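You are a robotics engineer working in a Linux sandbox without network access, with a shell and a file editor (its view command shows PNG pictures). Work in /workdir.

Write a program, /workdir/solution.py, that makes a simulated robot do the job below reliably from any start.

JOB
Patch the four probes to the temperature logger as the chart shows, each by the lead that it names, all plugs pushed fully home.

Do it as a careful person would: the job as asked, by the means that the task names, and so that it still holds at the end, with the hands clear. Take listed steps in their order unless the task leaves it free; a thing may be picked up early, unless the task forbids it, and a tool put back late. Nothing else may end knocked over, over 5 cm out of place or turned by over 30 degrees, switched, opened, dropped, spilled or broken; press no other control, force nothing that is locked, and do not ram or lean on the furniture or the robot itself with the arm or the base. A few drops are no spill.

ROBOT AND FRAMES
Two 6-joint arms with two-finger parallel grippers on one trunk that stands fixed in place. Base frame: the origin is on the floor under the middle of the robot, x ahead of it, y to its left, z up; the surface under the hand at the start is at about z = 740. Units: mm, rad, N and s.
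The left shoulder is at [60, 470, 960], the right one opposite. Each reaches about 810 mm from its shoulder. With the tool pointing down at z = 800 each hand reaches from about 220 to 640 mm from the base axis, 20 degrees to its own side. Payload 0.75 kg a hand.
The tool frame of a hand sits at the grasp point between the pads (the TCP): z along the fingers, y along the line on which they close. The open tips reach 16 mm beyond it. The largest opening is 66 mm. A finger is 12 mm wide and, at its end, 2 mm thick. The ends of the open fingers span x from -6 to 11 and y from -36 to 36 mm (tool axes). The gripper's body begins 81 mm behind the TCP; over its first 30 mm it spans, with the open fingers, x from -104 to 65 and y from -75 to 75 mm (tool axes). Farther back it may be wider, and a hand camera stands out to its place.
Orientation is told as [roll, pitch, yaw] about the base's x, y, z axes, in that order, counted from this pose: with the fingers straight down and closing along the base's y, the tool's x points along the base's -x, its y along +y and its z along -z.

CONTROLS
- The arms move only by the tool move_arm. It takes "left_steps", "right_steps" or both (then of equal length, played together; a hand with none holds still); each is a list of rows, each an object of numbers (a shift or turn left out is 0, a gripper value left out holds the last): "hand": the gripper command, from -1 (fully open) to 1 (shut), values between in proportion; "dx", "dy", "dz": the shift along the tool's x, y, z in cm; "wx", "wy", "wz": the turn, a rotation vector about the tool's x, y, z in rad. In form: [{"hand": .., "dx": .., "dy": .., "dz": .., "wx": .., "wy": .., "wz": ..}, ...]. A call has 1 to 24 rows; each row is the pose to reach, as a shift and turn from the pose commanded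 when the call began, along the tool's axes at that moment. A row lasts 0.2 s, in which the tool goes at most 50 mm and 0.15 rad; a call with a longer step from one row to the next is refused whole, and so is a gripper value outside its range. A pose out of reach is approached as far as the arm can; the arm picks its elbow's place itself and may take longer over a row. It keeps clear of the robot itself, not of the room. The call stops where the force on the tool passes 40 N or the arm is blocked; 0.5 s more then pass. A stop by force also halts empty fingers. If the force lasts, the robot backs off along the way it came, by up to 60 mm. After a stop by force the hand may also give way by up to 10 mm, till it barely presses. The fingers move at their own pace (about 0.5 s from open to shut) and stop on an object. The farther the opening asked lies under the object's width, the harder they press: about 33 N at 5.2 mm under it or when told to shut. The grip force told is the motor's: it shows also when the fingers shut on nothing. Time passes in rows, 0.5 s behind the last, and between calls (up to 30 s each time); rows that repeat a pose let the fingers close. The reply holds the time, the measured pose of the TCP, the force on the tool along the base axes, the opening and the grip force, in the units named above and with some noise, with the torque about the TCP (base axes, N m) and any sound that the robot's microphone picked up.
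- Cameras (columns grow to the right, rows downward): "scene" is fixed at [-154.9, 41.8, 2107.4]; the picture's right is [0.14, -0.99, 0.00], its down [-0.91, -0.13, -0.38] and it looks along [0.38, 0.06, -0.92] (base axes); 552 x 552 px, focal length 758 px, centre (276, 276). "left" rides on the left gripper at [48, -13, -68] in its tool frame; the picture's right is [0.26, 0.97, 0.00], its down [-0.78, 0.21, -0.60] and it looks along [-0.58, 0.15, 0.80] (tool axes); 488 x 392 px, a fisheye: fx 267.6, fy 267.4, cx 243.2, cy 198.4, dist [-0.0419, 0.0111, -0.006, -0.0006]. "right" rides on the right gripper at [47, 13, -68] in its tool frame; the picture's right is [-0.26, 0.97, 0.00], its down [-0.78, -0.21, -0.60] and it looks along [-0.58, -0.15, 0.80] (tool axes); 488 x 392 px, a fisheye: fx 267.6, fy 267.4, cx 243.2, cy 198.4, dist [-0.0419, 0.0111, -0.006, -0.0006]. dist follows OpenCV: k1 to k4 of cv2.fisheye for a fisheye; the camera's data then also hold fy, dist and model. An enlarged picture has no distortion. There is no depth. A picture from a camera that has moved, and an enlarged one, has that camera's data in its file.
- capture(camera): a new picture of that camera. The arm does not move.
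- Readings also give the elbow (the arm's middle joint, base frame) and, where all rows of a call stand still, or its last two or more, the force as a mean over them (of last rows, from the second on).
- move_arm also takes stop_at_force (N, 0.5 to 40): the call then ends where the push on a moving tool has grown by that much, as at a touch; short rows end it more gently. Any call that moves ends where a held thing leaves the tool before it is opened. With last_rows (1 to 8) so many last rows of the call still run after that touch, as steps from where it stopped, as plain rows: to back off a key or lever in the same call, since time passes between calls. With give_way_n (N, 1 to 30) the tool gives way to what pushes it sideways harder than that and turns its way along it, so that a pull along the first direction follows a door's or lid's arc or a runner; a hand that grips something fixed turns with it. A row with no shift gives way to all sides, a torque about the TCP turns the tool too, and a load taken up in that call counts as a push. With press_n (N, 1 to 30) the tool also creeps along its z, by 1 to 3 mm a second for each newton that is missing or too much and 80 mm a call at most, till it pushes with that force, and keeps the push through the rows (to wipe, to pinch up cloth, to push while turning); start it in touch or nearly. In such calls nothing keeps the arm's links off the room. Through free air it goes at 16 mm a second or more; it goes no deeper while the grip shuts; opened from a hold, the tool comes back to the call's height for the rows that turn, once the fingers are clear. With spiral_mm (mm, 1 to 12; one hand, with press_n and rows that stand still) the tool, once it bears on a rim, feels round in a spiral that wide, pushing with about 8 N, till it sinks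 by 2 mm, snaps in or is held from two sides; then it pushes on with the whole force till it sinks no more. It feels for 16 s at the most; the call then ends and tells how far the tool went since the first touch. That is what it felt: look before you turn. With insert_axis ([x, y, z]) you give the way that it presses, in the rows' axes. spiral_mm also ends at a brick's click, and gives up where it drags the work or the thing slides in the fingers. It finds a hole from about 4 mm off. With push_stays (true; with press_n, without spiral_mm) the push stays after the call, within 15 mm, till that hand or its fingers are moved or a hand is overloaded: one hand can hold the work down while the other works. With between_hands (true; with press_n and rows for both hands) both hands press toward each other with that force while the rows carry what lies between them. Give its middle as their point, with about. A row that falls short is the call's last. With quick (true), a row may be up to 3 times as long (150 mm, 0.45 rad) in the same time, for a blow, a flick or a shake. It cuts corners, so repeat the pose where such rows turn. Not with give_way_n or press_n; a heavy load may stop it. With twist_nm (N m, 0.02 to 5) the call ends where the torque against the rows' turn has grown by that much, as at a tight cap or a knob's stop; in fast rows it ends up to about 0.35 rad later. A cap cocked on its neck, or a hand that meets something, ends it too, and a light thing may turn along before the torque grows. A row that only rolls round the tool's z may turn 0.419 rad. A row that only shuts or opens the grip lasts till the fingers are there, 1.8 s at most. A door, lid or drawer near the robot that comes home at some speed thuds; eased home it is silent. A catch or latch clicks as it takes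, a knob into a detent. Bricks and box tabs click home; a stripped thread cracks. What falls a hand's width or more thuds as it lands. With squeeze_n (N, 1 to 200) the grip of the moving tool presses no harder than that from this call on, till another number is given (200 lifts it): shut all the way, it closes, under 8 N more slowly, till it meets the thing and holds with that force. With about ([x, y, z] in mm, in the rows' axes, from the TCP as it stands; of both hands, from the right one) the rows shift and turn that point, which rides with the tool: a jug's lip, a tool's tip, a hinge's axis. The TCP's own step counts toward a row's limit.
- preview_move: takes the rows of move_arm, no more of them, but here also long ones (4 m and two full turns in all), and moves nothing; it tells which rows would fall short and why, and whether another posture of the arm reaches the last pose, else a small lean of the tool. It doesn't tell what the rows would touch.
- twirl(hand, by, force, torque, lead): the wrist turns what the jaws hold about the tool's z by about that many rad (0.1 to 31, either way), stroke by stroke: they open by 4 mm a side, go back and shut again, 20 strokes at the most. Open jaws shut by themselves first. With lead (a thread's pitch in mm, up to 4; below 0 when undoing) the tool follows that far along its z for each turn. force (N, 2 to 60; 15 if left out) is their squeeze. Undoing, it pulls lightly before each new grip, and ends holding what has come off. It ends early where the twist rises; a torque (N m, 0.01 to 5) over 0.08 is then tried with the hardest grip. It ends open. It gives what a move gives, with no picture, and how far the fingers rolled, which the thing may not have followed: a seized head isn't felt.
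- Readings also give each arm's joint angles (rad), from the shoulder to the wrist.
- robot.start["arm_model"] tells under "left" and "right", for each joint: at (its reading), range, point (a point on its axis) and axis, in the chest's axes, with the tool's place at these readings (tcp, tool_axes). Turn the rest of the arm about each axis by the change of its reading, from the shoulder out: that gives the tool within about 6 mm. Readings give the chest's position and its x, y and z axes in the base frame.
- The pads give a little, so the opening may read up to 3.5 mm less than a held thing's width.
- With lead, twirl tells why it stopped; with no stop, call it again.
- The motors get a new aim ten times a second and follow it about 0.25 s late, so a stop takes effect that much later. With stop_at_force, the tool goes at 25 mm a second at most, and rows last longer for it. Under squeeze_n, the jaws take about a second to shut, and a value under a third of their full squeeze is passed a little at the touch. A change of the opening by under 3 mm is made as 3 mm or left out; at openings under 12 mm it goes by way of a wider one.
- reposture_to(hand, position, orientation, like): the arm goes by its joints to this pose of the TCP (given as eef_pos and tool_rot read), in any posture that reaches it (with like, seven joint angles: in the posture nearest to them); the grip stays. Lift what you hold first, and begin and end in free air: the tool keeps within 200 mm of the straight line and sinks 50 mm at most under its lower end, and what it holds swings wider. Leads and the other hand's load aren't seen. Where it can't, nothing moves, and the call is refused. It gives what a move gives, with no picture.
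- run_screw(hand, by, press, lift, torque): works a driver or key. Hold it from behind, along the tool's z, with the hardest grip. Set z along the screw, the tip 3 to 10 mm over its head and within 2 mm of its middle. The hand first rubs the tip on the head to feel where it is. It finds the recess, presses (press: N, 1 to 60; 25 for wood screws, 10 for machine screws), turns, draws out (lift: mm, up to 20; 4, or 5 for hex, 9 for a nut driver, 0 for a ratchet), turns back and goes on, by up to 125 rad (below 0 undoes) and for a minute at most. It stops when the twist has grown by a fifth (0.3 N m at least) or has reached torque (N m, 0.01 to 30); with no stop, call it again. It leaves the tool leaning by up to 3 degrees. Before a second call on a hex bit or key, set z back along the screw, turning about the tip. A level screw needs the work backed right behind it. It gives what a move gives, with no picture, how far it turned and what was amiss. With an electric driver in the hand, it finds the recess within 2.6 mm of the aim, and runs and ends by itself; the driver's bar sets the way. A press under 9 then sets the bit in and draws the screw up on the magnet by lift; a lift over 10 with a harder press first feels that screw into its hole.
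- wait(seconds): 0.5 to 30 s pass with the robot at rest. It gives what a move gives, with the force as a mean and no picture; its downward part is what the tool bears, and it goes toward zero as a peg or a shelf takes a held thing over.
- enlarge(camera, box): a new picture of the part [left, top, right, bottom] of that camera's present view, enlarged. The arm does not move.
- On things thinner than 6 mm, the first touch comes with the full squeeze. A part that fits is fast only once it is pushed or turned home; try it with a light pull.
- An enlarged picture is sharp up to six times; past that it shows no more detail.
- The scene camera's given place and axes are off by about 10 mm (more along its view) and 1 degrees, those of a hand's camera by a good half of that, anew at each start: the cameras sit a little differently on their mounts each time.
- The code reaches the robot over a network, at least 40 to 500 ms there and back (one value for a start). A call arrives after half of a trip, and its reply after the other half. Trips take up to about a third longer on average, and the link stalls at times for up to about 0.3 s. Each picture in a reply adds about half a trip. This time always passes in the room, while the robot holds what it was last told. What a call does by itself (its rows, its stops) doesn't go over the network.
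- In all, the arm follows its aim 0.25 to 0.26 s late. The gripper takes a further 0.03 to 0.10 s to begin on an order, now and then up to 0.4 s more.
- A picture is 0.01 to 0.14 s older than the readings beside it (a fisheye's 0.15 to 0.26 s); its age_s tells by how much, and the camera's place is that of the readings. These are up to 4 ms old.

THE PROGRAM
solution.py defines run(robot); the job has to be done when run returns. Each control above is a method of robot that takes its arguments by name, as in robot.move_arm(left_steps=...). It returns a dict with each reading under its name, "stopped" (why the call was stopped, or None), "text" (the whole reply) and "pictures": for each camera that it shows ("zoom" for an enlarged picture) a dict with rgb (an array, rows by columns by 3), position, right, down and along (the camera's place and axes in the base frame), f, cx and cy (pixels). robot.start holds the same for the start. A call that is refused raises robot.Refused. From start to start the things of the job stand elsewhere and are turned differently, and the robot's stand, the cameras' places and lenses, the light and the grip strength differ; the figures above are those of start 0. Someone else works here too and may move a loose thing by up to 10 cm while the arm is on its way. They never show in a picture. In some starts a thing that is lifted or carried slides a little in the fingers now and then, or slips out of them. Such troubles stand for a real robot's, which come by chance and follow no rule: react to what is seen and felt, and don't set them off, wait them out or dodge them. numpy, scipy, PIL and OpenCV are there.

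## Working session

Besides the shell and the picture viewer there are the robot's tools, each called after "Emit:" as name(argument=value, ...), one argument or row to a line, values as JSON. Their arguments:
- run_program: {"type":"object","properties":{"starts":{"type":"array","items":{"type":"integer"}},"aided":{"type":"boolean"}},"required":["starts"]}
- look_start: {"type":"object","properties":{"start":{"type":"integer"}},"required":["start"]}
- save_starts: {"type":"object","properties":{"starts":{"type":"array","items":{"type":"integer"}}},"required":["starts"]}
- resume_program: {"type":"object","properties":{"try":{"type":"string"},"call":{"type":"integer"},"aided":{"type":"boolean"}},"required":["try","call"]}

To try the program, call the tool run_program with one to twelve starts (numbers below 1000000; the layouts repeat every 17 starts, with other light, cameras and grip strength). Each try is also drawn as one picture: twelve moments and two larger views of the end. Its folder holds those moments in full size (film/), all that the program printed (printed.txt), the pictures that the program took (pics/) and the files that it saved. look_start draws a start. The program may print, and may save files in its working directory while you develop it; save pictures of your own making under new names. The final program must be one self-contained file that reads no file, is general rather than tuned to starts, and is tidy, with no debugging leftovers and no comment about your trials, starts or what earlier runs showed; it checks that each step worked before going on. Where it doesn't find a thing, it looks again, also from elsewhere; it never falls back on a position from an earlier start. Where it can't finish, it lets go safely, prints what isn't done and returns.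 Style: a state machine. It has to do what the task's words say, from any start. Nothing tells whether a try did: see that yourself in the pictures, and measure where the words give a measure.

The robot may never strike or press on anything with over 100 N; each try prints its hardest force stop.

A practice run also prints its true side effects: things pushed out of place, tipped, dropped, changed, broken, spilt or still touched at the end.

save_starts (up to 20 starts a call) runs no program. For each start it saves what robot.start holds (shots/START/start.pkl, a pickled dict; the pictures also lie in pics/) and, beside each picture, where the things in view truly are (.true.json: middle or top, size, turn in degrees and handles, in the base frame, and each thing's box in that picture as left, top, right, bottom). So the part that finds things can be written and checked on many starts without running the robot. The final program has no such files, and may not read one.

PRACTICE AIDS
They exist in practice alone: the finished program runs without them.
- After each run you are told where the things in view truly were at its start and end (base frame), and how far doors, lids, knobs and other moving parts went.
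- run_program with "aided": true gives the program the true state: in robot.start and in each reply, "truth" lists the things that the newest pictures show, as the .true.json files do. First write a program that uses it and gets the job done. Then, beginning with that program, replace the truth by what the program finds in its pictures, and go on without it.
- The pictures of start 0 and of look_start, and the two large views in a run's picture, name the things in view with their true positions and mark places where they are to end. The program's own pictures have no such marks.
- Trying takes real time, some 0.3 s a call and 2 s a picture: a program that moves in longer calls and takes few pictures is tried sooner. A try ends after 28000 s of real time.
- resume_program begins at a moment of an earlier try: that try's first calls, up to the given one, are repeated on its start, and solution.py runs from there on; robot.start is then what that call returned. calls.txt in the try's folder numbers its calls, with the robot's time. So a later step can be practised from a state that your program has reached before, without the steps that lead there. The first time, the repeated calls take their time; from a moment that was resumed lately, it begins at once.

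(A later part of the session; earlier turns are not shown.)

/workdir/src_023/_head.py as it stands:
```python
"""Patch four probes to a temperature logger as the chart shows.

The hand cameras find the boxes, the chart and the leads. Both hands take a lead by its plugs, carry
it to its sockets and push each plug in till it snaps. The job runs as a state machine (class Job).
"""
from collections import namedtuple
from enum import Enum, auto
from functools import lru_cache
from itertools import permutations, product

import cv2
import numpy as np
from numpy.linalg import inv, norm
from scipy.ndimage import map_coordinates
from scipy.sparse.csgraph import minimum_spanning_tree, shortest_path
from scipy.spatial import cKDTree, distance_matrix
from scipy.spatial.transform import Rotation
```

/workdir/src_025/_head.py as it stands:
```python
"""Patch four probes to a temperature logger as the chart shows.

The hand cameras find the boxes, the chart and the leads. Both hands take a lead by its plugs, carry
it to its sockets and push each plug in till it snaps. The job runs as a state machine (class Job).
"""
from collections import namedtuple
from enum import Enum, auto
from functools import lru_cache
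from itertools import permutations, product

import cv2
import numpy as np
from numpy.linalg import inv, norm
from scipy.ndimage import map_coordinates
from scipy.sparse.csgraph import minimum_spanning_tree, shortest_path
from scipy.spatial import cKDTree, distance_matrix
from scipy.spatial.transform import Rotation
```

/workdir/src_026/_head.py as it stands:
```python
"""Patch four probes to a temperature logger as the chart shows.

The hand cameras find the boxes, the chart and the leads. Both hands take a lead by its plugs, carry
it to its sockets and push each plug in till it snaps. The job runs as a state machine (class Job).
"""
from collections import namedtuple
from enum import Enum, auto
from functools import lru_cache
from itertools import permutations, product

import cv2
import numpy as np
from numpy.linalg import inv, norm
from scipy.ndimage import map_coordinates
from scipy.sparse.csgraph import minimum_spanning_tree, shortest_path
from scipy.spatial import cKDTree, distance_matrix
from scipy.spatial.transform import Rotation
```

```bash
cd /workdir && cat src/g_plan.py src/d_arm.py
```

```text
# --------------------------------------------------------------------------- planning grips and places

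TILT = 0.40                 # the hand leans back from the pin by this much, to stay clear of the box's face
TILTS = (0.27, TILT, 0.55)  # the steepest reaches farthest
ALONG = -3.0                # mm from the middle of a plug toward its pin where the fingertips take it
PIN_TIP = (PLUG_HALF[0] + PIN_LENGTH) * X
EASE = 0.08                 # rad that a planned pose must leave to every joint
WIDE = 34.0                 # the opening with which a hand comes up to a plug
CRAMPED = 65.0              # a plug that lies nearer to a box's face is hard to grip under a seated one
BOOT_ALONG = -28.0          # where the fingertips take a plug that lies too close to a box to get round its body
LOOPS_REACH = 260.0         # how far to the side of the middle of all sockets a plug is clear of the seated leads
MOST_APART = 470.0          # the two plugs of a lead, with some slack left in its cord
MOST_COST = 45.0            # of a grip that is worth trying; the fingers would meet a box in a worse one
HOVER = 100.0               # mm back along the fingers from where a plug is looked at first

# tool is the hand's pose in the levelled plug's frame. A rolled hand's lower finger meets the table early, so
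# it stays back by rise (mm) till the fingers have closed from gap to snug.
# A flipped grip is from the pin's side; like one by the boot, it only serves to move the plug.
Grip = namedtuple("Grip", "tool gap snug rise flipped by_boot cost")


def grip_pose(along=ALONG, deep=3.3, tilt=TILT, roll=0.0, yaw=0.0):
    """The hand in a plug's frame, with the fingertips deep (mm) past the plug's axis."""
    return (frame(along * X) @ turn(yaw * Z) @ turn(roll * X) @ tool_pose(-deep * Z, 0, tilt)
            @ frame([-0.5, 0, -TIP_Z]))


def grip_figures(held):
    """For a plug's pose in the tool: how far along it the fingertips are, how deep, and the hand's tilt."""
    along = apply(inv(held), [0.5, 0, TIP_Z])[0]
    return np.array([along, TIP_Z - held[2, 3] - along * held[2, 0], np.arcsin(held[2, 0])])


def well_held(held):
    along, deep, tilt = grip_figures(held)
    return -12 < along < 9 and deep > -0.5 and tilt < 0.8


def untwisted(held):
    """A plug's pose in the tool, rolled about its pin till it is square to the pads; and the roll taken out."""
    pin = held[:3, 0]
    up = unit(np.cross(pin, Y * np.sign(held[1, 1])))
    square = frame(held[:3, 3], np.stack([pin, np.cross(up, pin), up], 1))
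    return square, np.arctan2(held[:3, 1] @ up, held[:3, 2] @ up)


def between_pads(held, gap):
    """How a plug comes to lie in the tool, as untwisted gives it; a wide gap means a grip across its edges."""
    square, twist = untwisted(held)
    square[:3, 0], square[1, 3] = unit(square[:3, 0] * (1 - Y)), 0
    most = max(gap - 13.3, 0) / 8
    return untwisted(square)[0], float(np.clip(twist, -most, most))


def backed(tool, distance):
    return tool @ frame(-distance * Z)


def levelled(plug):
    return frame(plug[:3, 3]) @ turn(heading(plug) * Z)


def before(socket, standoff, roll=0.0):
    """The pose of a plug whose tip stands off a socket by so many mm."""
    return socket @ frame(-PIN_TIP - standoff * X) @ turn(roll * X)


def insertion_roll(arm, socket, pale, held):
    """The least roll about the pin with which an arm can push a held plug home; None if there is none."""
    top = arm.boxes[pale].high[2]
    for roll in sorted(np.arange(-0.7, 0.71, 0.05), key=abs):
        hull = apply(before(np.eye(4), -PIN_LENGTH, roll) @ inv(held), gripper_hull(13))
        tools = [raised(before(socket, standoff, roll), up) @ inv(held) for standoff, up in ((25, 45), (-22, 0))]
        if np.all((hull[:, 0] < -1) | (hull[:, 2] > top + 2)) and all(arm.ease(tool, 13) > EASE for tool in tools):
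            return roll
    return None


def as_carried(along, tilt):
    """A plug's pose in the tool after a planned grip: the cord's pull takes some of the tilt out."""
    return inv(grip_pose(along + 2, 4.5, tilt - 0.11))


def unwound(arm, tool, yaw):
    """Whether the wrist gets from the heading 0 to a pose by turning through yaw, not the other way round."""
    straight = arm.linkage.solve(tool_pose(tool[:3, 3]))
    return straight is None or abs(arm.angles(tool)[5] - straight[5] - arm.side * yaw) < 2.5


def plan_grip(arm, plug, side, obstacles, suits, clutter=np.zeros((2, 0, 3)), shun=()):
    """The best grip on a lying plug; side is 1 for a lead's left end. None if it is out of reach.

    suits(along, tilt) tells whether a grip will do for putting the plug in; clutter holds the points
    of other leads and those of their plugs alone, shun the grips that have failed.
    """
    yaw = wrapped(heading(plug), side * np.pi / 2)
    level = levelled(plug)
    clutter = [apply(inv(level), points) for points in clutter]
    clearance = arm.clearance(plug[None, :3, 3])
    near = clearance < 130 or plug[0, 3] < STAND_FRONT + 100
    holds = [*product(ALONG + np.array([0, -4, 4, 8]), (11, 6), (False, True))]
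    holds += [(BOOT_ALONG, spare, False) for spare in (11, 6) if clearance < 28]
    choices = []
    for flipped, skew, tilt, roll in product((0, 1), (0, -0.25, 0.25), TILTS,
                                             np.arange(-0.6, 0.61, 0.1) if near else (0, -0.2, 0.2, -0.4, 0.4)):
        cost = 12 * flipped + 8 * abs(skew) + 10 * abs(tilt - TILT) + 3 * abs(roll) + 12 * roll ** 2
        choices.append((cost, flipped, skew - side * np.pi * flipped, tilt, roll))
    best = None
    for base, flipped, skew, tilt, roll in sorted(choices):
        if best and base >= best.cost:
            break
        tool = level @ grip_pose(0, 2, tilt, roll, skew)
        if arm.ease(tool, 0) < 0 or arm.ease(backed(tool, 50), WIDE) < EASE or not unwound(arm, tool, yaw + skew):
            continue
        for along, spare, high in holds:
            by_boot = bool(along == BOOT_ALONG)
            width = 6.5 if by_boot else 14 + 7 * abs(np.sin(roll)) + 10 * abs(np.sin(skew))
            gap, snug = width + spare, width + 2.5
            sink = (snug / 2 + 1) * abs(np.sin(roll)) + 5 * np.sin(tilt) + (4.7 if high else 1.0)
            over = sink + snug / 2 * abs(np.sin(roll)) - 2 * PLUG_HALF[2] - 0.5     # the upper finger, over the top
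            grip = grip_pose(-along if flipped and not by_boot else along, (PLUG_HALF[2] - sink) / np.cos(roll),
                             tilt, roll, skew)
            ease = arm.ease(level @ grip, gap)
            if ease < EASE:
                continue
            offsets = (apply(turn(-skew * Z), points - apply(grip, TIP_Z * Z))[:, :2] for points in clutter)
            under, lumps = (min(np.all(np.abs(offset) < (7, gap / 2 + 3.5), 1).sum(), 120) for offset in offsets)
            hull = gripper_hull(round(gap))
            room = np.min([block.distances(apply(level @ grip, hull)) for block in obstacles], 0)
            squeeze = np.max((np.clip(0.15 * (TIP_Z - hull[:, 2]), 1, 12) - room) * np.where(hull[:, 2] > 0, 3.5, 1))
            cost = (base + 0.12 * abs(along - ALONG) + 0.4 * (11 - spare) + high * (2 + 20 * abs(roll))
                    + under * (0.03 if high else 0.15) + 0.15 * lumps + 1.5 * max(squeeze, 0) + 12 * max(over, 0)
                    + 25 * max(0.22 - ease, 0) + (2 if by_boot else 6 * (not flipped and not suits(along, tilt)))
                    + 3 * sum(np.exp(-np.dot(gap_between(grip, failed), (0.25, 6))) for failed in shun))
            if best is None or cost < best.cost:
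                best = Grip(grip, gap, snug, (gap - snug) / 2 * abs(np.tan(roll)), bool(flipped), by_boot, cost)
    return best


def cord_grip(arm, spots):
    """The first of some spots on a cord that a hand can take, and the hand's pose for it; None if there is none."""
    for spot in spots:
        yaw = wrapped(2 * heading(spot), arm.side) / 2
        tool = frame([*spot[:2, 3], arm.floor - PLUG_HALF[2]]) @ grip_pose(0, -1, 0.15, 0, yaw)
        if (arm.clearance(apply(tool, gripper_hull(round(WIDE)))) > 12 and arm.clearance(spot[None, :3, 3]) > CRAMPED
                and spot[0, 3] > arm.face - TABLE_DEPTH + 25
                and min(arm.ease(backed(tool, back), WIDE) for back in (0, 60)) > EASE):
            return spot, tool
    return None


def way_out(arm, place, room=85.0):
    """The shift that takes a place so far (mm) from the boxes, but not up to the stand or the table's edge."""
    return X * (max(min(place[0], arm.face - room), STAND_FRONT + 80, arm.face - TABLE_DEPTH + 80) - place[0])


def first_easy(arm, poses, gap=None, otherwise=None):
    """The first of some poses that an arm reaches with ease, or else the easiest that it reaches at all."""
    best = 0.0, otherwise
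    for pose in poses:
        best = max(best, (arm.ease(pose, gap), pose), key=lambda choice: choice[0])
        if best[0] > EASE:
            break
    if best[1] is None:
        raise Setback("a pose is out of reach")
    return best[1]


def lookout(arm, place, tilt):
    """A pose for a picture, drawn toward the arm's shoulder as far as need be."""
    homeward = np.array([200, arm.side * 380, place[2]]) - place
    return first_easy(arm, (tool_pose(place + share * homeward, 0, tilt) for share in np.arange(0, 1.01, 0.1)))


def free_spot(arm, end, mate, clutter, plugs):
    """Where an arm can lay the plug that it holds so that it can be gripped well for its socket.

    That is best to the side of all sockets, with the cord drawn out (bent, it pushes its plugs about)
    and not over other loose plugs.
    """
    here = end.place
    anchor = here - MOST_APART * end.side * Y if mate.place is None else mate.place
    spots = grid(arm.face - np.arange(100, TABLE_DEPTH - 79, 12), here[1] + np.arange(-300, 301, 12), [arm.floor])
    room = cKDTree(clutter[:, :2]).query(spots[:, :2], distance_upper_bound=40)[0]
    spans, span = norm(spots - anchor, axis=1), max(norm(here - anchor), MOST_APART)
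    inward = np.maximum(LOOPS_REACH - end.side * (spots[:, 1] - arm.middle), 0)
    costs = (norm(spots - here, axis=1) / 60 + np.maximum(40 - room, 0) / 6 + inward / (10 if end.in_the_way else 60)
             + np.maximum(span - 20 - spans, 0) / 20 + bool(mate.home or mate.holder) * np.maximum(spans - span, 0))
    for place in plugs:
        ahead, beside = np.sum((place - spots) * (anchor - spots), 1), np.cross(place - spots, anchor - spots)[:, 2]
        costs += (ahead > 0) * np.maximum(30 - np.abs(beside) / (spans + 1), 0) / 10
    for spot in spots[np.argsort(costs)]:
        away = np.arctan2(*(spot - anchor)[1::-1])
        for yaw in sorted(end.side * np.radians([80, 55, 30]), key=lambda yaw: abs(wrapped(yaw - away))):
            plug = frame(spot) @ turn(yaw * Z)
            takes = [backed(plug @ grip_pose(along), back) for along in (ALONG, 30) for back in (0, HOVER)]
            if (all(arm.ease(raised(plug @ inv(end.held), up)) > EASE for up in (0, 60))
                    and all(end.arm.ease(pose, WIDE) > 2 * EASE for pose in takes)):
                return plug
    raise Setback("there is no free place to lay a plug down")
# --------------------------------------------------------------------------- the arms

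ROW_KEYS = ("dx", "dy", "dz", "wx", "wy", "wz")
DEAD_BAND = np.array([4.5, 4.3, 6.5, 2.0, 2.0, 3.5]) / 1000     # rad that a joint lags by friction,
LOADED_BAND = np.array([0, 0.015, 0, 0, 0, 0]) / 1000           # and more for each mm that the arm reaches out
LAG_FADES = 22.0                                                # s in which a joint creeps after its aim
STIFFNESS = np.array([80.0, 200, 200, 50, 110, 20]) * 1000      # N mm per rad
STAND_FRONT, STAND_TOP, STAND_POSTS = 178.0, 838.0, 400.0       # its x and z, and the y where the arms' posts begin


class Setback(Exception):
    """A step did not work; the state machine decides how to go on."""


def tool_pose(place, yaw=0.0, tilt=0.0, roll=0.0):
    """Fingers down, then tilted forward, rolled about the forward line and turned about the vertical."""
    return frame(place) @ turn(yaw * Z) @ turn(roll * X) @ turn(-tilt * Y) @ frame(axes=DOWN)


def play(plans, gap=None):
    """Command equally long lists of poses, a row each, for one arm or both. Returns the last reply."""
    arms = list(plans)
    for first in range(0, len(plans[arms[0]]), 24):
        parts = {arm: plans[arm][first:first + 24] for arm in arms}
        reply = arms[0].robot.move_arm(**{f"{arm.name}_steps": arm.rows(parts[arm], gap) for arm in arms})
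        if "out of reach" in reply["text"]:
            reply = dict(reply, stopped=reply["stopped"] or "a pose is out of reach")
        for arm in arms:
            arm.moved(reply, parts[arm][-1])
        if reply["stopped"]:
            break
    return reply


def go(routes, gap=None, step=40.0):
    """Move one arm or both through free air, by way of equally many poses."""
    plans = {arm: [arm.aim] for arm in routes}
    for ends in zip(*routes.values()):
        legs = [(arm, plans[arm][-1], end) for arm, end in zip(routes, ends)]
        count = max(len(arm.path(start, end, step)) for arm, start, end in legs)
        for arm, start, end in legs:
            plans[arm] += arm.path(start, end, step, count)
    count = max(map(len, plans.values())) + 1
    reply = play({arm: (aims + aims[-1:] * count)[1:count] for arm, aims in plans.items()}, gap)
    if reply["stopped"]:
        raise Setback(f"a move was stopped ({reply['stopped']})")


def off_stand(points):
    """How far points are from the space that the robot keeps free round its stand and its shoulders."""
    top = np.where(np.abs(points[:, 1]) > STAND_POSTS, STAND_TOP + 70, STAND_TOP)
    return np.maximum(points[:, 0] - STAND_FRONT, points[:, 2] - top).min()


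class Arm:
    """One arm with its gripper and camera. Poses are in the base frame as this arm reads it."""

    def __init__(self, robot, name):
        self.robot, self.name, self.side = robot, name, 1 if name == "left" else -1
        start = robot.start
        chest = frame(start["chest position"], np.transpose(start["chest axes"]))
        self.linkage = Linkage(start["arm_model"][name], chest)
        self.read(start)
        self.aim = self.pose
        self.lag = self.sag = np.zeros(6)   # what the joints are behind their aims, by friction and otherwise
        self.lens = {key: value for key, value in start["pictures"][name].items() if key != "rgb"}
        self.lens_size = np.array(start["pictures"][name]["rgb"].shape[1::-1])
        self.mount = inv(self.pose) @ View(self.lens).pose
        self.fix = np.eye(4)                # how the camera truly sits on its mount
        self.balance = np.ones(3)           # gains that turn the table grey
        self.bias = 2.8 * unit(TIP_Z * Z - self.mount[:3, 3])   # blur shrinks a plug, so it looks farther off
        self.floor = TABLE_Z + PLUG_HALF[2]                     # the height that this arm reads for a lying plug
        self.boxes = {}                     # by their paleness, where this arm has seen them

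    @property
    def table(self):
        """The table's height as this arm reads it."""
        return self.boxes[self.side > 0].pose[2, 3] - SOCKET_Z

    @property
    def face(self):
        """The x of the boxes' faces as this arm reads it."""
        return min(box.pose[0, 3] for box in self.boxes.values())

    @property
    def middle(self):
        """The y of the middle of all sockets as this arm reads it."""
        return np.mean([box.pose[1, 3] for box in self.boxes.values()])

    @property
    def band(self):
        return DEAD_BAND + LOADED_BAND * norm((self.pose[:3, 3] - self.linkage.points[1])[:2])

    def clearance(self, points):
        return min(box.distances(points).min() for box in self.boxes.values())

    def read(self, reply):
        def value(key):
            return np.array(reply[f"{self.name}_{key}"], float)

        self.pose = frame(value("eef_pos"), Rotation.from_euler("xyz", value("tool_rot")).as_matrix() @ DOWN)
        self.gap, self.force, self.time = float(value("finger_gap")), value("ft_force"), reply["t"]

    def rows(self, aims, gap):
        steps = [inv(self.aim) @ aim for aim in aims]
        hand = {} if gap is None else {"hand": float(np.clip(1 - 2 * gap / FULL_GAP, -1, 1))}
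        return [dict(zip(ROW_KEYS, map(float, np.r_[step[:3, 3] / 10, rotvec(step)])), **hand) for step in steps]

    def moved(self, reply, aim):
        """Take in a move's readings, and reckon how far each joint now lags behind its aim."""
        poses, then = [self.aim, aim, self.pose], self.time
        self.read(reply)
        joints = [self.linkage.solve(pose) for pose in poses + [self.pose]]
        self.aim = self.pose if reply["stopped"] else aim
        if reply["stopped"] or any(angles is None for angles in joints):
            self.lag = self.sag = np.zeros(6)
            return
        asked, made = joints[1] - joints[0], joints[3] - joints[2]
        lag = self.lag * np.exp(-max(self.time - then - 3, 0) / LAG_FADES) + asked - made
        self.lag = np.where(np.abs(made) > 0.02, np.sign(made), np.clip(lag / self.band, -1, 1)) * self.band
        self.sag = joints[1] - joints[3] - self.lag

    def angles(self, pose):
        nearest = self.linkage.drawn_in(pose)
        joints = self.linkage.solve(nearest)
        if joints is None or gap_between(nearest, pose)[0] > 15:
            raise Setback("a pose is out of reach")
        return joints

    def ease(self, pose, gap=None):
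        """The least angle that a pose leaves to a joint's stop, a straight wrist or (at 50 mm a rad) the stand."""
        joints = self.linkage.solve(pose)
        if joints is None:
            return -1.0
        hull = apply(pose, gripper_hull(round(self.gap if gap is None else gap)))
        return min(self.linkage.slack(joints), joints[4] - 0.2, off_stand(hull) / 50)

    def path(self, start, end, step, count=1):
        """Rows along a straight line; the tool turns the way its joints would take it."""
        first, last = self.angles(start), self.angles(end)
        distance, angle = gap_between(start, end)
        count = int(np.ceil(max(distance / step, angle / 0.11, np.abs(last - first).max() / 0.2, count)))
        while True:
            aims = [start]
            for share in np.arange(1, count) / count:
                axes = self.linkage.forward(first + share * (last - first))[0][:3, :3]
                aims.append(self.linkage.drawn_in(frame(start[:3, 3] + share * (end - start)[:3, 3], axes)))
            aims.append(end)
            if all(np.all(np.less(gap_between(a, b), (48, 0.14))) for a, b in zip(aims, aims[1:])):
                return aims[1:]
            count += 2

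    def go(self, *poses, gap=None, step=40.0):
        go({self: poses}, gap, step)

    def shift_aim(self, change, step=8.0):
        """Move the aim of each joint by an angle."""
        aim = self.angles(self.aim)
        end = self.linkage.forward(aim + change)[0] @ inv(self.linkage.forward(aim)[0]) @ self.aim
        return play({self: self.path(self.aim, end, step) + [end]})

    def slopes(self, point):
        """How the tool turns, and a point of it shifts, with each joint."""
        _, slopes = self.linkage.forward(self.angles(self.pose))
        slopes[3:] += np.cross(slopes[:3].T, self.pose[:3, :3] @ point).T
        return slopes

    def creep(self, target, point, way):
        """A short, exact move of a point of the tool; along way it may be less exact.

        A joint's aim leads by what friction holds back. That is least certain where a joint turns
        back, so the three heavy joints stay still when the others can do nearly as well.
        """
        weights = np.diag([70.0] * 3 + [1.0] * 3)
        weights[3:, 3:] -= 0.6 * np.outer(way, way)
        effects = weights @ self.slopes(point)
        wanted = effects @ (self.angles(target) - self.angles(self.pose))
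        plans = []
        for heavy in product((False, True), repeat=3):
            moving, step = np.r_[heavy, [True] * 3], np.zeros(6)
            step[moving] = np.linalg.lstsq(effects[:, moving], wanted, rcond=None)[0]
            doubt = moving * np.where(step * self.lag > 0, 0.001, 0.003) * norm(effects, axis=0)
            plans.append((np.hypot(norm(effects @ step - wanted), norm(doubt)), step, moving))
        _, step, moving = min(plans, key=lambda plan: plan[0])
        lead = self.band * np.clip(step * norm(effects, axis=0) / 0.4, -1, 1)
        reply = self.shift_aim(moving * (step + lead - self.lag))
        if reply["stopped"]:
            raise Setback(f"a move was stopped ({reply['stopped']})")

    def press(self, target, point, way, force):
        """Move along way to a pose, and aim so far beyond it that a point of the tool pushes with a force."""
        wanted, slopes, sag = self.angles(target), self.slopes(point)[3:], self.sag
        lead = self.band * np.clip((wanted - self.angles(frame(-3 * way) @ target)) / 0.002, -1, 1)
        reply = self.shift_aim(wanted + sag + lead + force @ slopes / STIFFNESS - self.angles(self.aim), 4)
        if not reply["stopped"]:
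            self.sag = sag
        return reply

    def set_gap(self, gap):
        play({self: [self.aim] * 2}, gap)

    def look(self, points, margin=0.0):
        """An enlarged picture of the given points and a margin (mm) round them."""
        camera = View(self.lens)
        camera.pose = self.pose @ self.mount @ self.fix
        points = np.reshape(points, (-1, 3))
        pixels = camera.project(points)
        pad = margin * camera.focal[0] / norm(points - camera.eye, axis=1, keepdims=True)
        low = np.clip((pixels - pad).min(0), 0, self.lens_size - 60)
        return self.enlarge(np.r_[low, np.clip((pixels + pad).max(0), low + 60, self.lens_size)])

    def enlarge(self, box):
        """A picture of this hand's camera with the table's tint taken out; .tool is the tool's pose in it."""
        reply = self.robot.enlarge(camera=self.name, box=[int(side) for side in box])
        view = View(reply["pictures"]["zoom"], self.fix)
        view.tool, view.gap = view.pose @ inv(self.mount @ self.fix), self.gap
        tint = table_tint(view, self.boxes.values())
        self.balance = self.balance if tint is None else tint
        view.rgb = view.rgb * self.balance.astype(np.float32)
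        return view
```

```bash
cd /workdir && grep -n "" runs/027_start1025/debug.txt | grep -E "SETBACK|ranks|grip |GRIP|DRAG|LAY|slid|gap |seen|APPROACH|RELEASE|pre |at " | cut -c1-260 | head -150
```

```text
20:[46] seen [('y', 1, array([363., 446., 762.])), ('y', -1, array([500., -96., 765.])), ('r', 1, array([274., 455., 762.])), ('r', -1, array([315., -96., 765.])), ('b', 1, array([440., 396., 762.])), ('b', -1, array([ 416., -153.,  765.])), ('g', 1, array([37
21:[46] ranks [('r', 0, 0, 1, 0, 0), ('y', 0, 0, 1, 1, 0), ('g', 0, 0, 1, 0, 1), ('b', 0, 0, 1, 1, 1)]
22:[46] APPROACH None
25:[49] grip [-2.5  0.  -3.9] [ -0.    0.  -22.9] 25.0 0.24 262.62
26:[50] GRIP the red plug for socket 2 of the probe box
32:[55] at [-1.  -1.  -0.3] [ 0.6 -1.3  3.6]
33:[56] gap 12.9
36:[58] APPROACH the red plug for socket 2 of the probe box
39:[61] grip [-2.5  0.  -3.9] [ -0.    0.  -22.9] 25.0 0.0 202.87
40:[62] GRIP the red plug for socket 1 of the logger
46:[67] at [ 0.6  1.2 -7.3] [-0.2  1.2  2.9]
47:[68] gap 12.9
90:[91] RELEASE the red plug for socket 2 of the probe box
131:[117] RELEASE the red plug for socket 1 of the logger
134:[125] seen [('y', 1, array([364., 446., 762.])), ('y', -1, array([500., -96., 765.])), ('b', 1, array([440., 396., 762.])), ('b', -1, array([ 416., -152.,  765.])), ('g', 1, array([374., 338., 762.])), ('g', -1, array([ 444., -213.,  765.]))]
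135:[125] ranks [('y', 0, 0, 1, 1, 0), ('g', 0, 0, 1, 0, 1), ('b', 0, 0, 1, 1, 1)]
136:[125] APPROACH None
139:[128] grip [-2.3 -0.9  2. ] [ 14.3  28.6 -22.9] 30.83 20.13 34.51
142:[132] GRIP the yellow plug for socket 3 of the logger
154:[141] SETBACK a move was stopped (stopped in row 3 (right hand): the force on the tool passed its limit at 44 N (the readings are from after the stop); the commanded pose is now the measured one)
160:[149] seen [('y', 1, array([363., 446., 762.])), ('y', -1, array([500., -96., 765.])), ('b', 1, array([439., 395., 762.])), ('b', -1, array([ 416., -153.,  765.])), ('g', 1, array([374., 337., 762.])), ('g', -1, array([ 444., -213.,  765.]))]
161:[149] ranks [('y', 0, 0, 1, 1, 0), ('g', 0, 0, 1, 0, 1), ('b', 0, 0, 1, 1, 1)]
162:[149] APPROACH None
165:[152] grip [ 1.7 -0.9  2. ] [ 14.3  28.6 -22.9] 30.83 21.62 34.44
168:[156] GRIP the yellow plug for socket 3 of the logger
174:[161] SETBACK a move was stopped (stopped in row 4 (right hand): the force on the tool passed its limit at 40 N (the readings are from after the stop); the commanded pose is now the measured one)
180:[169] seen [('y', 1, array([363., 446., 762.])), ('y', -1, array([500., -96., 765.])), ('b', 1, array([440., 396., 762.])), ('b', -1, array([ 416., -153.,  765.])), ('g', 1, array([374., 337., 762.])), ('g', -1, array([ 445., -214.,  765.]))]
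181:[169] ranks [('y', 0, 0, 1, 1, 0), ('g', 0, 0, 1, 0, 1), ('b', 0, 0, 1, 1, 1)]
182:[169] APPROACH None
185:[172] grip [-2.3 -0.9  2. ] [ 14.3  28.6 -22.9] 30.83 23.44 35.04
188:[176] GRIP the yellow plug for socket 3 of the logger
197:[183] SETBACK a move was stopped (stopped in row 4 (right hand): the force on the tool passed its limit at 40 N (the readings are from after the stop); the commanded pose is now the measured one)
203:[191] seen [('y', 1, array([363., 446., 762.])), ('y', -1, array([500., -97., 765.])), ('b', 1, array([440., 396., 762.])), ('b', -1, array([ 416., -153.,  765.])), ('g', 1, array([374., 337., 762.])), ('g', -1, array([ 445., -214.,  765.]))]
204:[191] ranks [('y', 0, 0, 1, 1, 0), ('g', 0, 0, 1, 0, 1), ('b', 0, 0, 1, 1, 1)]
205:[191] APPROACH None
208:[194] grip [-2.5  0.  -3.9] [ -0.    0.  -22.9] 25.0 0.45 137.99
209:[195] GRIP the green plug for socket 4 of the probe box
215:[200] at [ 0.7 -0.9 -1.9] [ 1.1 -1.7  3.9]
216:[201] gap 12.9
219:[203] APPROACH the green plug for socket 4 of the probe box
222:[206] grip [-2.6  0.3 -0.5] [ 14.3  17.2 -22.9] 29.54 3.98 77.23
223:[207] GRIP the green plug for socket 2 of the logger
229:[212] pre [ 0.1  0.9 -3.7] [-5.3 -3.6  5.6]
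230:[214] at [-0.   0.4 -2.5] [-9.5 -6.4  9.2]
231:[215] gap 12.9
274:[238] RELEASE the green plug for socket 4 of the probe box
312:[261] RELEASE the green plug for socket 2 of the logger
315:[269] seen [('y', 1, array([363., 445., 762.])), ('y', -1, array([500., -95., 765.])), ('b', 1, array([439., 395., 762.])), ('b', -1, array([ 415., -152.,  765.]))]
316:[269] ranks [('y', 0, 0, 1, 1, 0), ('b', 0, 0, 1, 0, 1)]
317:[269] APPROACH None
320:[272] grip [-2.5 -0.3 -0.8] [  0.  -17.2 -22.9] 27.07 2.71 85.47
321:[273] GRIP the blue plug for socket 3 of the probe box
327:[278] pre [ 0.6 -1.  -1.6] [-4.4  1.   2.3]
328:[280] at [ 2.2 -2.7 -0.5] [ 0.2 -0.7  2. ]
329:[281] gap 12.9
332:[283] APPROACH the blue plug for socket 3 of the probe box
335:[286] grip [-2.5  0.3 -2.9] [ -0.    5.7 -22.9] 25.7 0.42 99.65
336:[287] GRIP the blue plug for socket 4 of the logger
342:[292] at [ 0.1  0.5 -2.4] [3.8 6.6 6.8]
343:[293] gap 12.9
383:[315] RELEASE the blue plug for socket 3 of the probe box
417:[336] RELEASE the blue plug for socket 4 of the logger
420:[344] seen [('y', 1, array([364., 446., 762.])), ('y', -1, array([500., -96., 765.]))]
421:[344] ranks [('y', 0, 0, 1, 0, 0)]
422:[344] APPROACH None
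425:[347] grip [-2.5  0.  -3.9] [ -0.    0.  -22.9] 25.0 0.0 181.6
426:[348] GRIP the yellow plug for socket 1 of the probe box
432:[353] at [ 0.5 -0.5 -1.2] [ 0.4 -1.9  6.1]
433:[354] gap 12.9
436:[356] APPROACH the yellow plug for socket 1 of the probe box
439:[359] grip [-6.3 -0.9  2. ] [ 14.3  28.6 -22.9] 30.83 24.83 34.02
442:[363] GRIP the yellow plug for socket 3 of the logger
448:[368] pre [  6.8   1.6 -23.1] [-23.5 -16.3  19.6]
449:[370] at [  9.3   2.4 -23.6] [-24.9 -19.5  21. ]
450:[371] gap 3.9
451:[372] slid 3.9 [ 4.8  7.4 -3.4]
452:[372] SETBACK the fingers did not close on the yellow plug for socket 3 of the logger alone
454:[378] APPROACH None
457:[381] grip [ 1.7 -0.9  2. ] [ 14.3  28.6 -22.9] 25.83 43.3 21.82
458:[382] GRIP the yellow plug for socket 3 of the logger
470:[391] SETBACK a move was stopped (stopped in row 4 (right hand): the force on the tool passed its limit at 42 N (the readings are from after the stop); the commanded pose is now the measured one)
472:[397] APPROACH None
475:[400] grip [-6.3 -0.9  2. ] [ 14.3  28.6 -22.9] 30.83 22.37 34.11
478:[404] GRIP the yellow plug for socket 3 of the logger
487:[411] SETBACK a move was stopped (stopped in row 4 (right hand): the force on the tool passed its limit at 40 N (the readings are from after the stop); the commanded pose is now the measured one)
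489:[417] APPROACH None
492:[420] grip [-2.3 -0.9  2. ] [ 14.3  28.6 -22.9] 25.83 42.3 22.42
493:[421] GRIP the yellow plug for socket 3 of the logger
505:[430] SETBACK a move was stopped (stopped in row 4 (right hand): the force on the tool passed its limit at 40 N (the readings are from after the stop); the commanded pose is now the measured one)
545:[453] RELEASE the yellow plug for socket 1 of the probe box
548:[461] seen [('y', -1, array([ 502., -130.,  765.]))]
549:[461] ranks [('y', 0, 0, 0, 0, 0)]
550:[461] APPROACH None
553:[464] grip [-27.6   0.1  -0.1] [ 14.3  34.4 -31.5] 12.5 43.2 15.33
554:[465] GRIP the yellow plug for socket 3 of the logger
562:[471] pre [ 0.  -1.5 -3.3] [-7.2 -8.7  4.7]
563:[473] at [ 2.5 -0.8 -3.2] [-5.3  0.3  4.1]
564:[474] gap 2.5
565:[475] slid 2.5 [ 7.1  8.7 -2.7]
566:[475] SETBACK the yellow plug for socket 3 of the logger had to be drawn away from the box first
572:[483] seen [('y', -1, array([ 503., -140.,  765.]))]
573:[483] ranks [('y', 1, 0, 0, 0, 0)]
574:[483] APPROACH None
577:[486] grip [-27.7   0.6  -0.8] [ 14.3  34.4 -22.9] 12.5 31.32 15.44
578:[487] GRIP the yellow plug for socket 3 of the logger
584:[492] pre [ 2.4  2.  -5.5] [-6.8 -7.2  6. ]
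585:[494] at [ 2.1  3.4 -3.3] [-5.8 -5.1  9.1]
586:[495] gap 6.2
587:[496] slid 5.3 [5.5 6.9 2. ]
588:[496] SETBACK the yellow plug for socket 3 of the logger had to be drawn away from the box first
594:[504] seen [('y', -1, array([ 502., -147.,  765.]))]
595:[504] ranks [('y', 1, 0, 0, 0, 0)]
596:[504] APPROACH None
599:[507] grip [-27.7   0.6  -0.8] [ 14.3  34.4 -22.9] 17.5 27.6 16.73
600:[508] GRIP the yellow plug for socket 3 of the logger
606:[513] pre [ 1.5  2.1 -5.8] [-4.5 -4.1  4.7]
607:[515] at [ 1.1  2.3 -2.9] [-7.1 -6.1  7.4]
608:[516] gap 6.2
609:[517] slid 5.9 [5.9 5.5 0.4]
610:[517] SETBACK the yellow plug for socket 3 of the logger had to be drawn away from the box first
616:[525] seen [('y', -1, array([ 502., -151.,  765.]))]
617:[525] ranks [('y', 1, 0, 0, 0, 0)]
618:[525] APPROACH None
621:[528] grip [-27.7   0.6  -0.8] [ 14.3  34.4 -22.9] 12.5 28.78 16.63
622:[529] GRIP the yellow plug for socket 3 of the logger
631:[536] pre [ 1.6  1.7 -5.2] [-6.8 -6.2  6.9]
632:[538] at [ 1.9  3.1 -3.1] [-4.9 -3.2  6.6]
633:[539] gap 6.7
634:[540] slid 5.6 [ 6.5  7.4 -0.1]
635:[540] SETBACK the yellow plug for socket 3 of the logger had to be drawn away from the box first
641:[548] seen [('y', -1, array([ 500., -156.,  765.]))]
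642:[548] ranks [('y', 1, 0, 0, 0, 0)]
643:[548] APPROACH None
646:[551] grip [-6.6  2.2  3.2] [  0.  -34.4 -31.5] 28.95 24.23 32.49
649:[556] GRIP the yellow plug for socket 3 of the logger
655:[561] SETBACK a move was stopped (stopped in row 3 (right hand): the force on the tool passed its limit at 46 N (the readings are from after the stop); the commanded pose is now the measured one)
661:[572] seen [('y', -1, array([ 500., -156.,  765.]))]
662:[572] ranks [('y', 1, 0, 0, 0, 0)]
663:[572] APPROACH None
666:[575] grip [-2.6  2.2  3.2] [  0.  -34.4 -31.5] 28.95 25.29 32.82
669:[580] GRIP the yellow plug for socket 3 of the logger
678:[587] SETBACK a move was stopped (stopped in row 3 (right hand): the force on the tool passed its limit at 40 N (the readings are from after the stop); the commanded pose is now the measured one)
684:[598] seen [('y', -1, array([ 499., -155.,  765.]))]
685:[598] ranks [('y', 1, 0, 0, 0, 0)]
686:[598] APPROACH None
689:[601] grip [-2.6  2.2  3.2] [  0.  -34.4 -31.5] 28.95 28.82 32.8
692:[606] GRIP the yellow plug for socket 3 of the logger
701:[613] SETBACK a move was stopped (stopped in row 3 (right hand): the force on the tool passed its limit at 44 N (the readings are from after the stop); the commanded pose is now the measured one)
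707:[624] seen [('y', -1, array([ 499., -156.,  765.]))]
708:[624] ranks [('y', 1, 0, 0, 0, 0)]
```

```bash
cd /workdir && ls runs/027_start1025 | head -20; cat dev/pics.py; cat dev/lg.py; cat dev/core.py
```

```text
calls.txt
debug.txt
film
film.png
log.pkl
pics
printed.txt
solution.py
states
import sys; sys.path.insert(0,'/workdir/dev')
from core import *
lg=load('runs/'+sys.argv[1],False); want=[int(x) for x in sys.argv[2].split(',')]; W=int(sys.argv[3]) if len(sys.argv)>3 else 480
ims=[]
for n,name,kw,r in lg:
    if name!='note' and n in want:
        for c,p in r['pictures'].items():
            im=cv2.imread(p['file']); k=W/max(im.shape[:2]); im=cv2.resize(im,None,fx=k,fy=k,interpolation=cv2.INTER_AREA); o=np.zeros((W,W,3),np.uint8); o[:im.shape[0],:im.shape[1]]=im
            cv2.putText(o,f"{n} {kw.get('camera',c)}",(4,16),0,.55,(0,0,255),2); ims.append(o)
C=max(1,min(len(ims),1500//W))
while len(ims)%C: ims.append(np.zeros((W,W,3),np.uint8))
cv2.imwrite('dev/o.png',np.vstack([np.hstack(ims[i:i+C]) for i in range(0,len(ims),C)]))
import re,sys
# lg.py run a b [exclude regex]
ex=sys.argv[4] if len(sys.argv)>4 else 'found|lying|ring|seen|APPROACH|GRIP|RECOVER|LIFT|BRING'
for l in open(f'/workdir/runs/{sys.argv[1]}/debug.txt'):
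    m=re.match(r'\[(\d+)\]',l)
    if m and int(sys.argv[2])<=int(m[1])<=int(sys.argv[3]) and not re.search(ex,l): print(re.sub(r' +',' ',l.strip().replace(' plug for socket','').replace(' of the',''))[:120])
import glob, sys, os, pickle
sys.path.insert(0,'/workdir/dev')
for _f in ['/workdir/src/_head.py']+sorted(glob.glob('/workdir/src/[a-y]_*.py')):
    exec(compile(open(_f).read(),_f,'exec'))
from logger import load, rgb
def log(*a): pass
from mont import mont
np.set_printoptions(precision=3,suppress=True,linewidth=170)
def read_pose(r,h): return frame(r[h+'_eef_pos'], Rotation.from_euler('xyz', r[h+'_tool_rot']).as_matrix() @ np.diag([-1.,1,-1]))
def draw(view, pose, outline, found=None, im=None, k=1):
    if im is None: im=cv2.resize(view.rgb[:,:,::-1].clip(0,255).astype(np.uint8),None,fx=k,fy=k,interpolation=cv2.INTER_CUBIC)
    px=view.project(apply(pose,outline[:,0]))
    for i,q in enumerate(px):
        if abs(q).max()<5000: cv2.circle(im,tuple((((q+0.5)*k-0.5)*16).astype(int)),10,(0,255,0) if found is None or found[i] else (255,0,255),-1,cv2.LINE_AA,4)
    return im
class Fake:
    def __init__(s,start): s.start=start
def arms_of(start): r=Fake(start); return Arm(r,'left'),Arm(r,'right')
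def shot(k): return pickle.load(open(f'/workdir/shots/{k}/start.pkl','rb'))
def views(run,balance=True):
    """zoom views of a run, with the noted camera fixes"""
    log=load(run); arms={a.name:a for a in arms_of(log[0][3])}; out=[]
    for n,name,tag,d in log:
        if name=='note' and tag=='fix':
            arms[d[0]].fix=d[1]
            if len(d)>3: arms[d[0]].balance=d[3]
    for n,name,kw,r in log:
        if name=='enlarge' and kw['camera'] in arms:
            a=arms[kw['camera']]; v=View(r['pictures']['zoom'],a.fix); v.tool=v.pose@inv(a.mount@a.fix); v.gap=r['state'][a.name+'_finger_gap']; v.n=n; v.arm=a; v.state=r['state']
            if balance: v.rgb=v.rgb*a.balance.astype(np.float32)
            out.append(v)
    return out
import gzip,re
exec(compile(re.sub(r'^ *(log|note)\(.*\n','',open('/workdir/src/z_run.py').read(),flags=re.M),'z_run','exec'))
End.blocked=0
class _U(pickle.Unpickler):
    def persistent_load(s,p): return None if p=='robot' else globals()[p[4:]]
def job_at(path):
    with gzip.open(path,'rb') as f: return _U(f).load()
def view_of(entry,arm,boxes=True):
    n,name,kw,r=entry
    v=View(rgb(r['pictures']['zoom']),arm.fix); v.tool=v.pose@inv(arm.mount@arm.fix); v.gap=r['state'][arm.name+'_finger_gap']; v.n=n; v.state=r['state']
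    t=table_tint(v,arm.boxes.values()); v.rgb=v.rgb*(arm.balance if t is None else t).astype(np.float32); return v
def seated_cases(runs):
    out=[]
    for d in runs:
        lg={e[0]:e for e in load(d,False) if e[1]=='enlarge'}
        for f in sorted(glob.glob(d+'/states/*_release.pkl'),key=lambda s:int(s.split('/')[-1].split('_')[0])):
            n=int(f.split('/')[-1].split('_')[0]); job=job_at(f); e=job.end
            out.append((d[5:],n,e,view_of(lg[n],e.arm)))
    return out
```

```bash
cd /workdir && python3 dev/pics.py 027_start1025 128,133,136,139,141,464,472,551,557,560,575,586 370; python3 dev/lg.py 027_start1025 125 142 'found|ring' ; sed -n 126,145p runs/027_start1025/calls.txt | cut -c1-200
```

```text
[125] seen [('y', 1, array([364., 446., 762.])), ('y', -1, array([500., -96., 765.])), ('b', 1, array([440., 396., 762.]
[125] ranks [('y', 0, 0, 1, 1, 0), ('g', 0, 0, 1, 0, 1), ('b', 0, 0, 1, 1, 1)]
[125] APPROACH None
[128] lying [464.5 -70.8 747.1] [ 3.3 1. -91. ]
[128] grip [-2.3 -0.9 2. ] [ 14.3 28.6 -22.9] 30.83 20.13 34.51
[131] lying [477.1 -84.3 752.5] [ 4.7 -1.1 -93.7]
[132] GRIP the yellow 3 logger
[133] lying [472.9 -84.8 750.1] [ 3.6 -2.5 -93.9]
[136] lying [472.2 -85.1 749.2] [ 2.2 -2.8 -94.1]
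[136] off [ 5.3 5.6 -32.9]
[138] lying [471.9 -85. 749.2] [ 2. -2.7 -94. ]
[138] off [ 5.9 7.2 -31.4]
[140] lying [472.3 -85. 748.9] [ 2.2 -2.5 -93.9]
[140] off [ 5.6 6.6 -32.1]
[141] SETBACK a move was stopped (stopped in row 3 (right hand): the force on the tool passed its limit at 44 N (the rea
[141] RECOVER the yellow 3 logger
126 182.7 s move_arm
127 183.0 s enlarge
128 183.6 s enlarge
129 190.3 s move_arm
130 192.5 s move_arm
131 192.8 s enlarge
132 194.5 s move_arm
133 194.8 s enlarge
134 196.3 s move_arm
135 198.1 s move_arm
136 198.4 s enlarge
137 200.3 s move_arm
138 200.6 s enlarge
139 202.4 s move_arm
140 202.7 s enlarge
141 204.2 s move_arm
142 205.4 s move_arm
143 207.0 s move_arm
144 211.5 s move_arm
145 212.9 s move_arm
```

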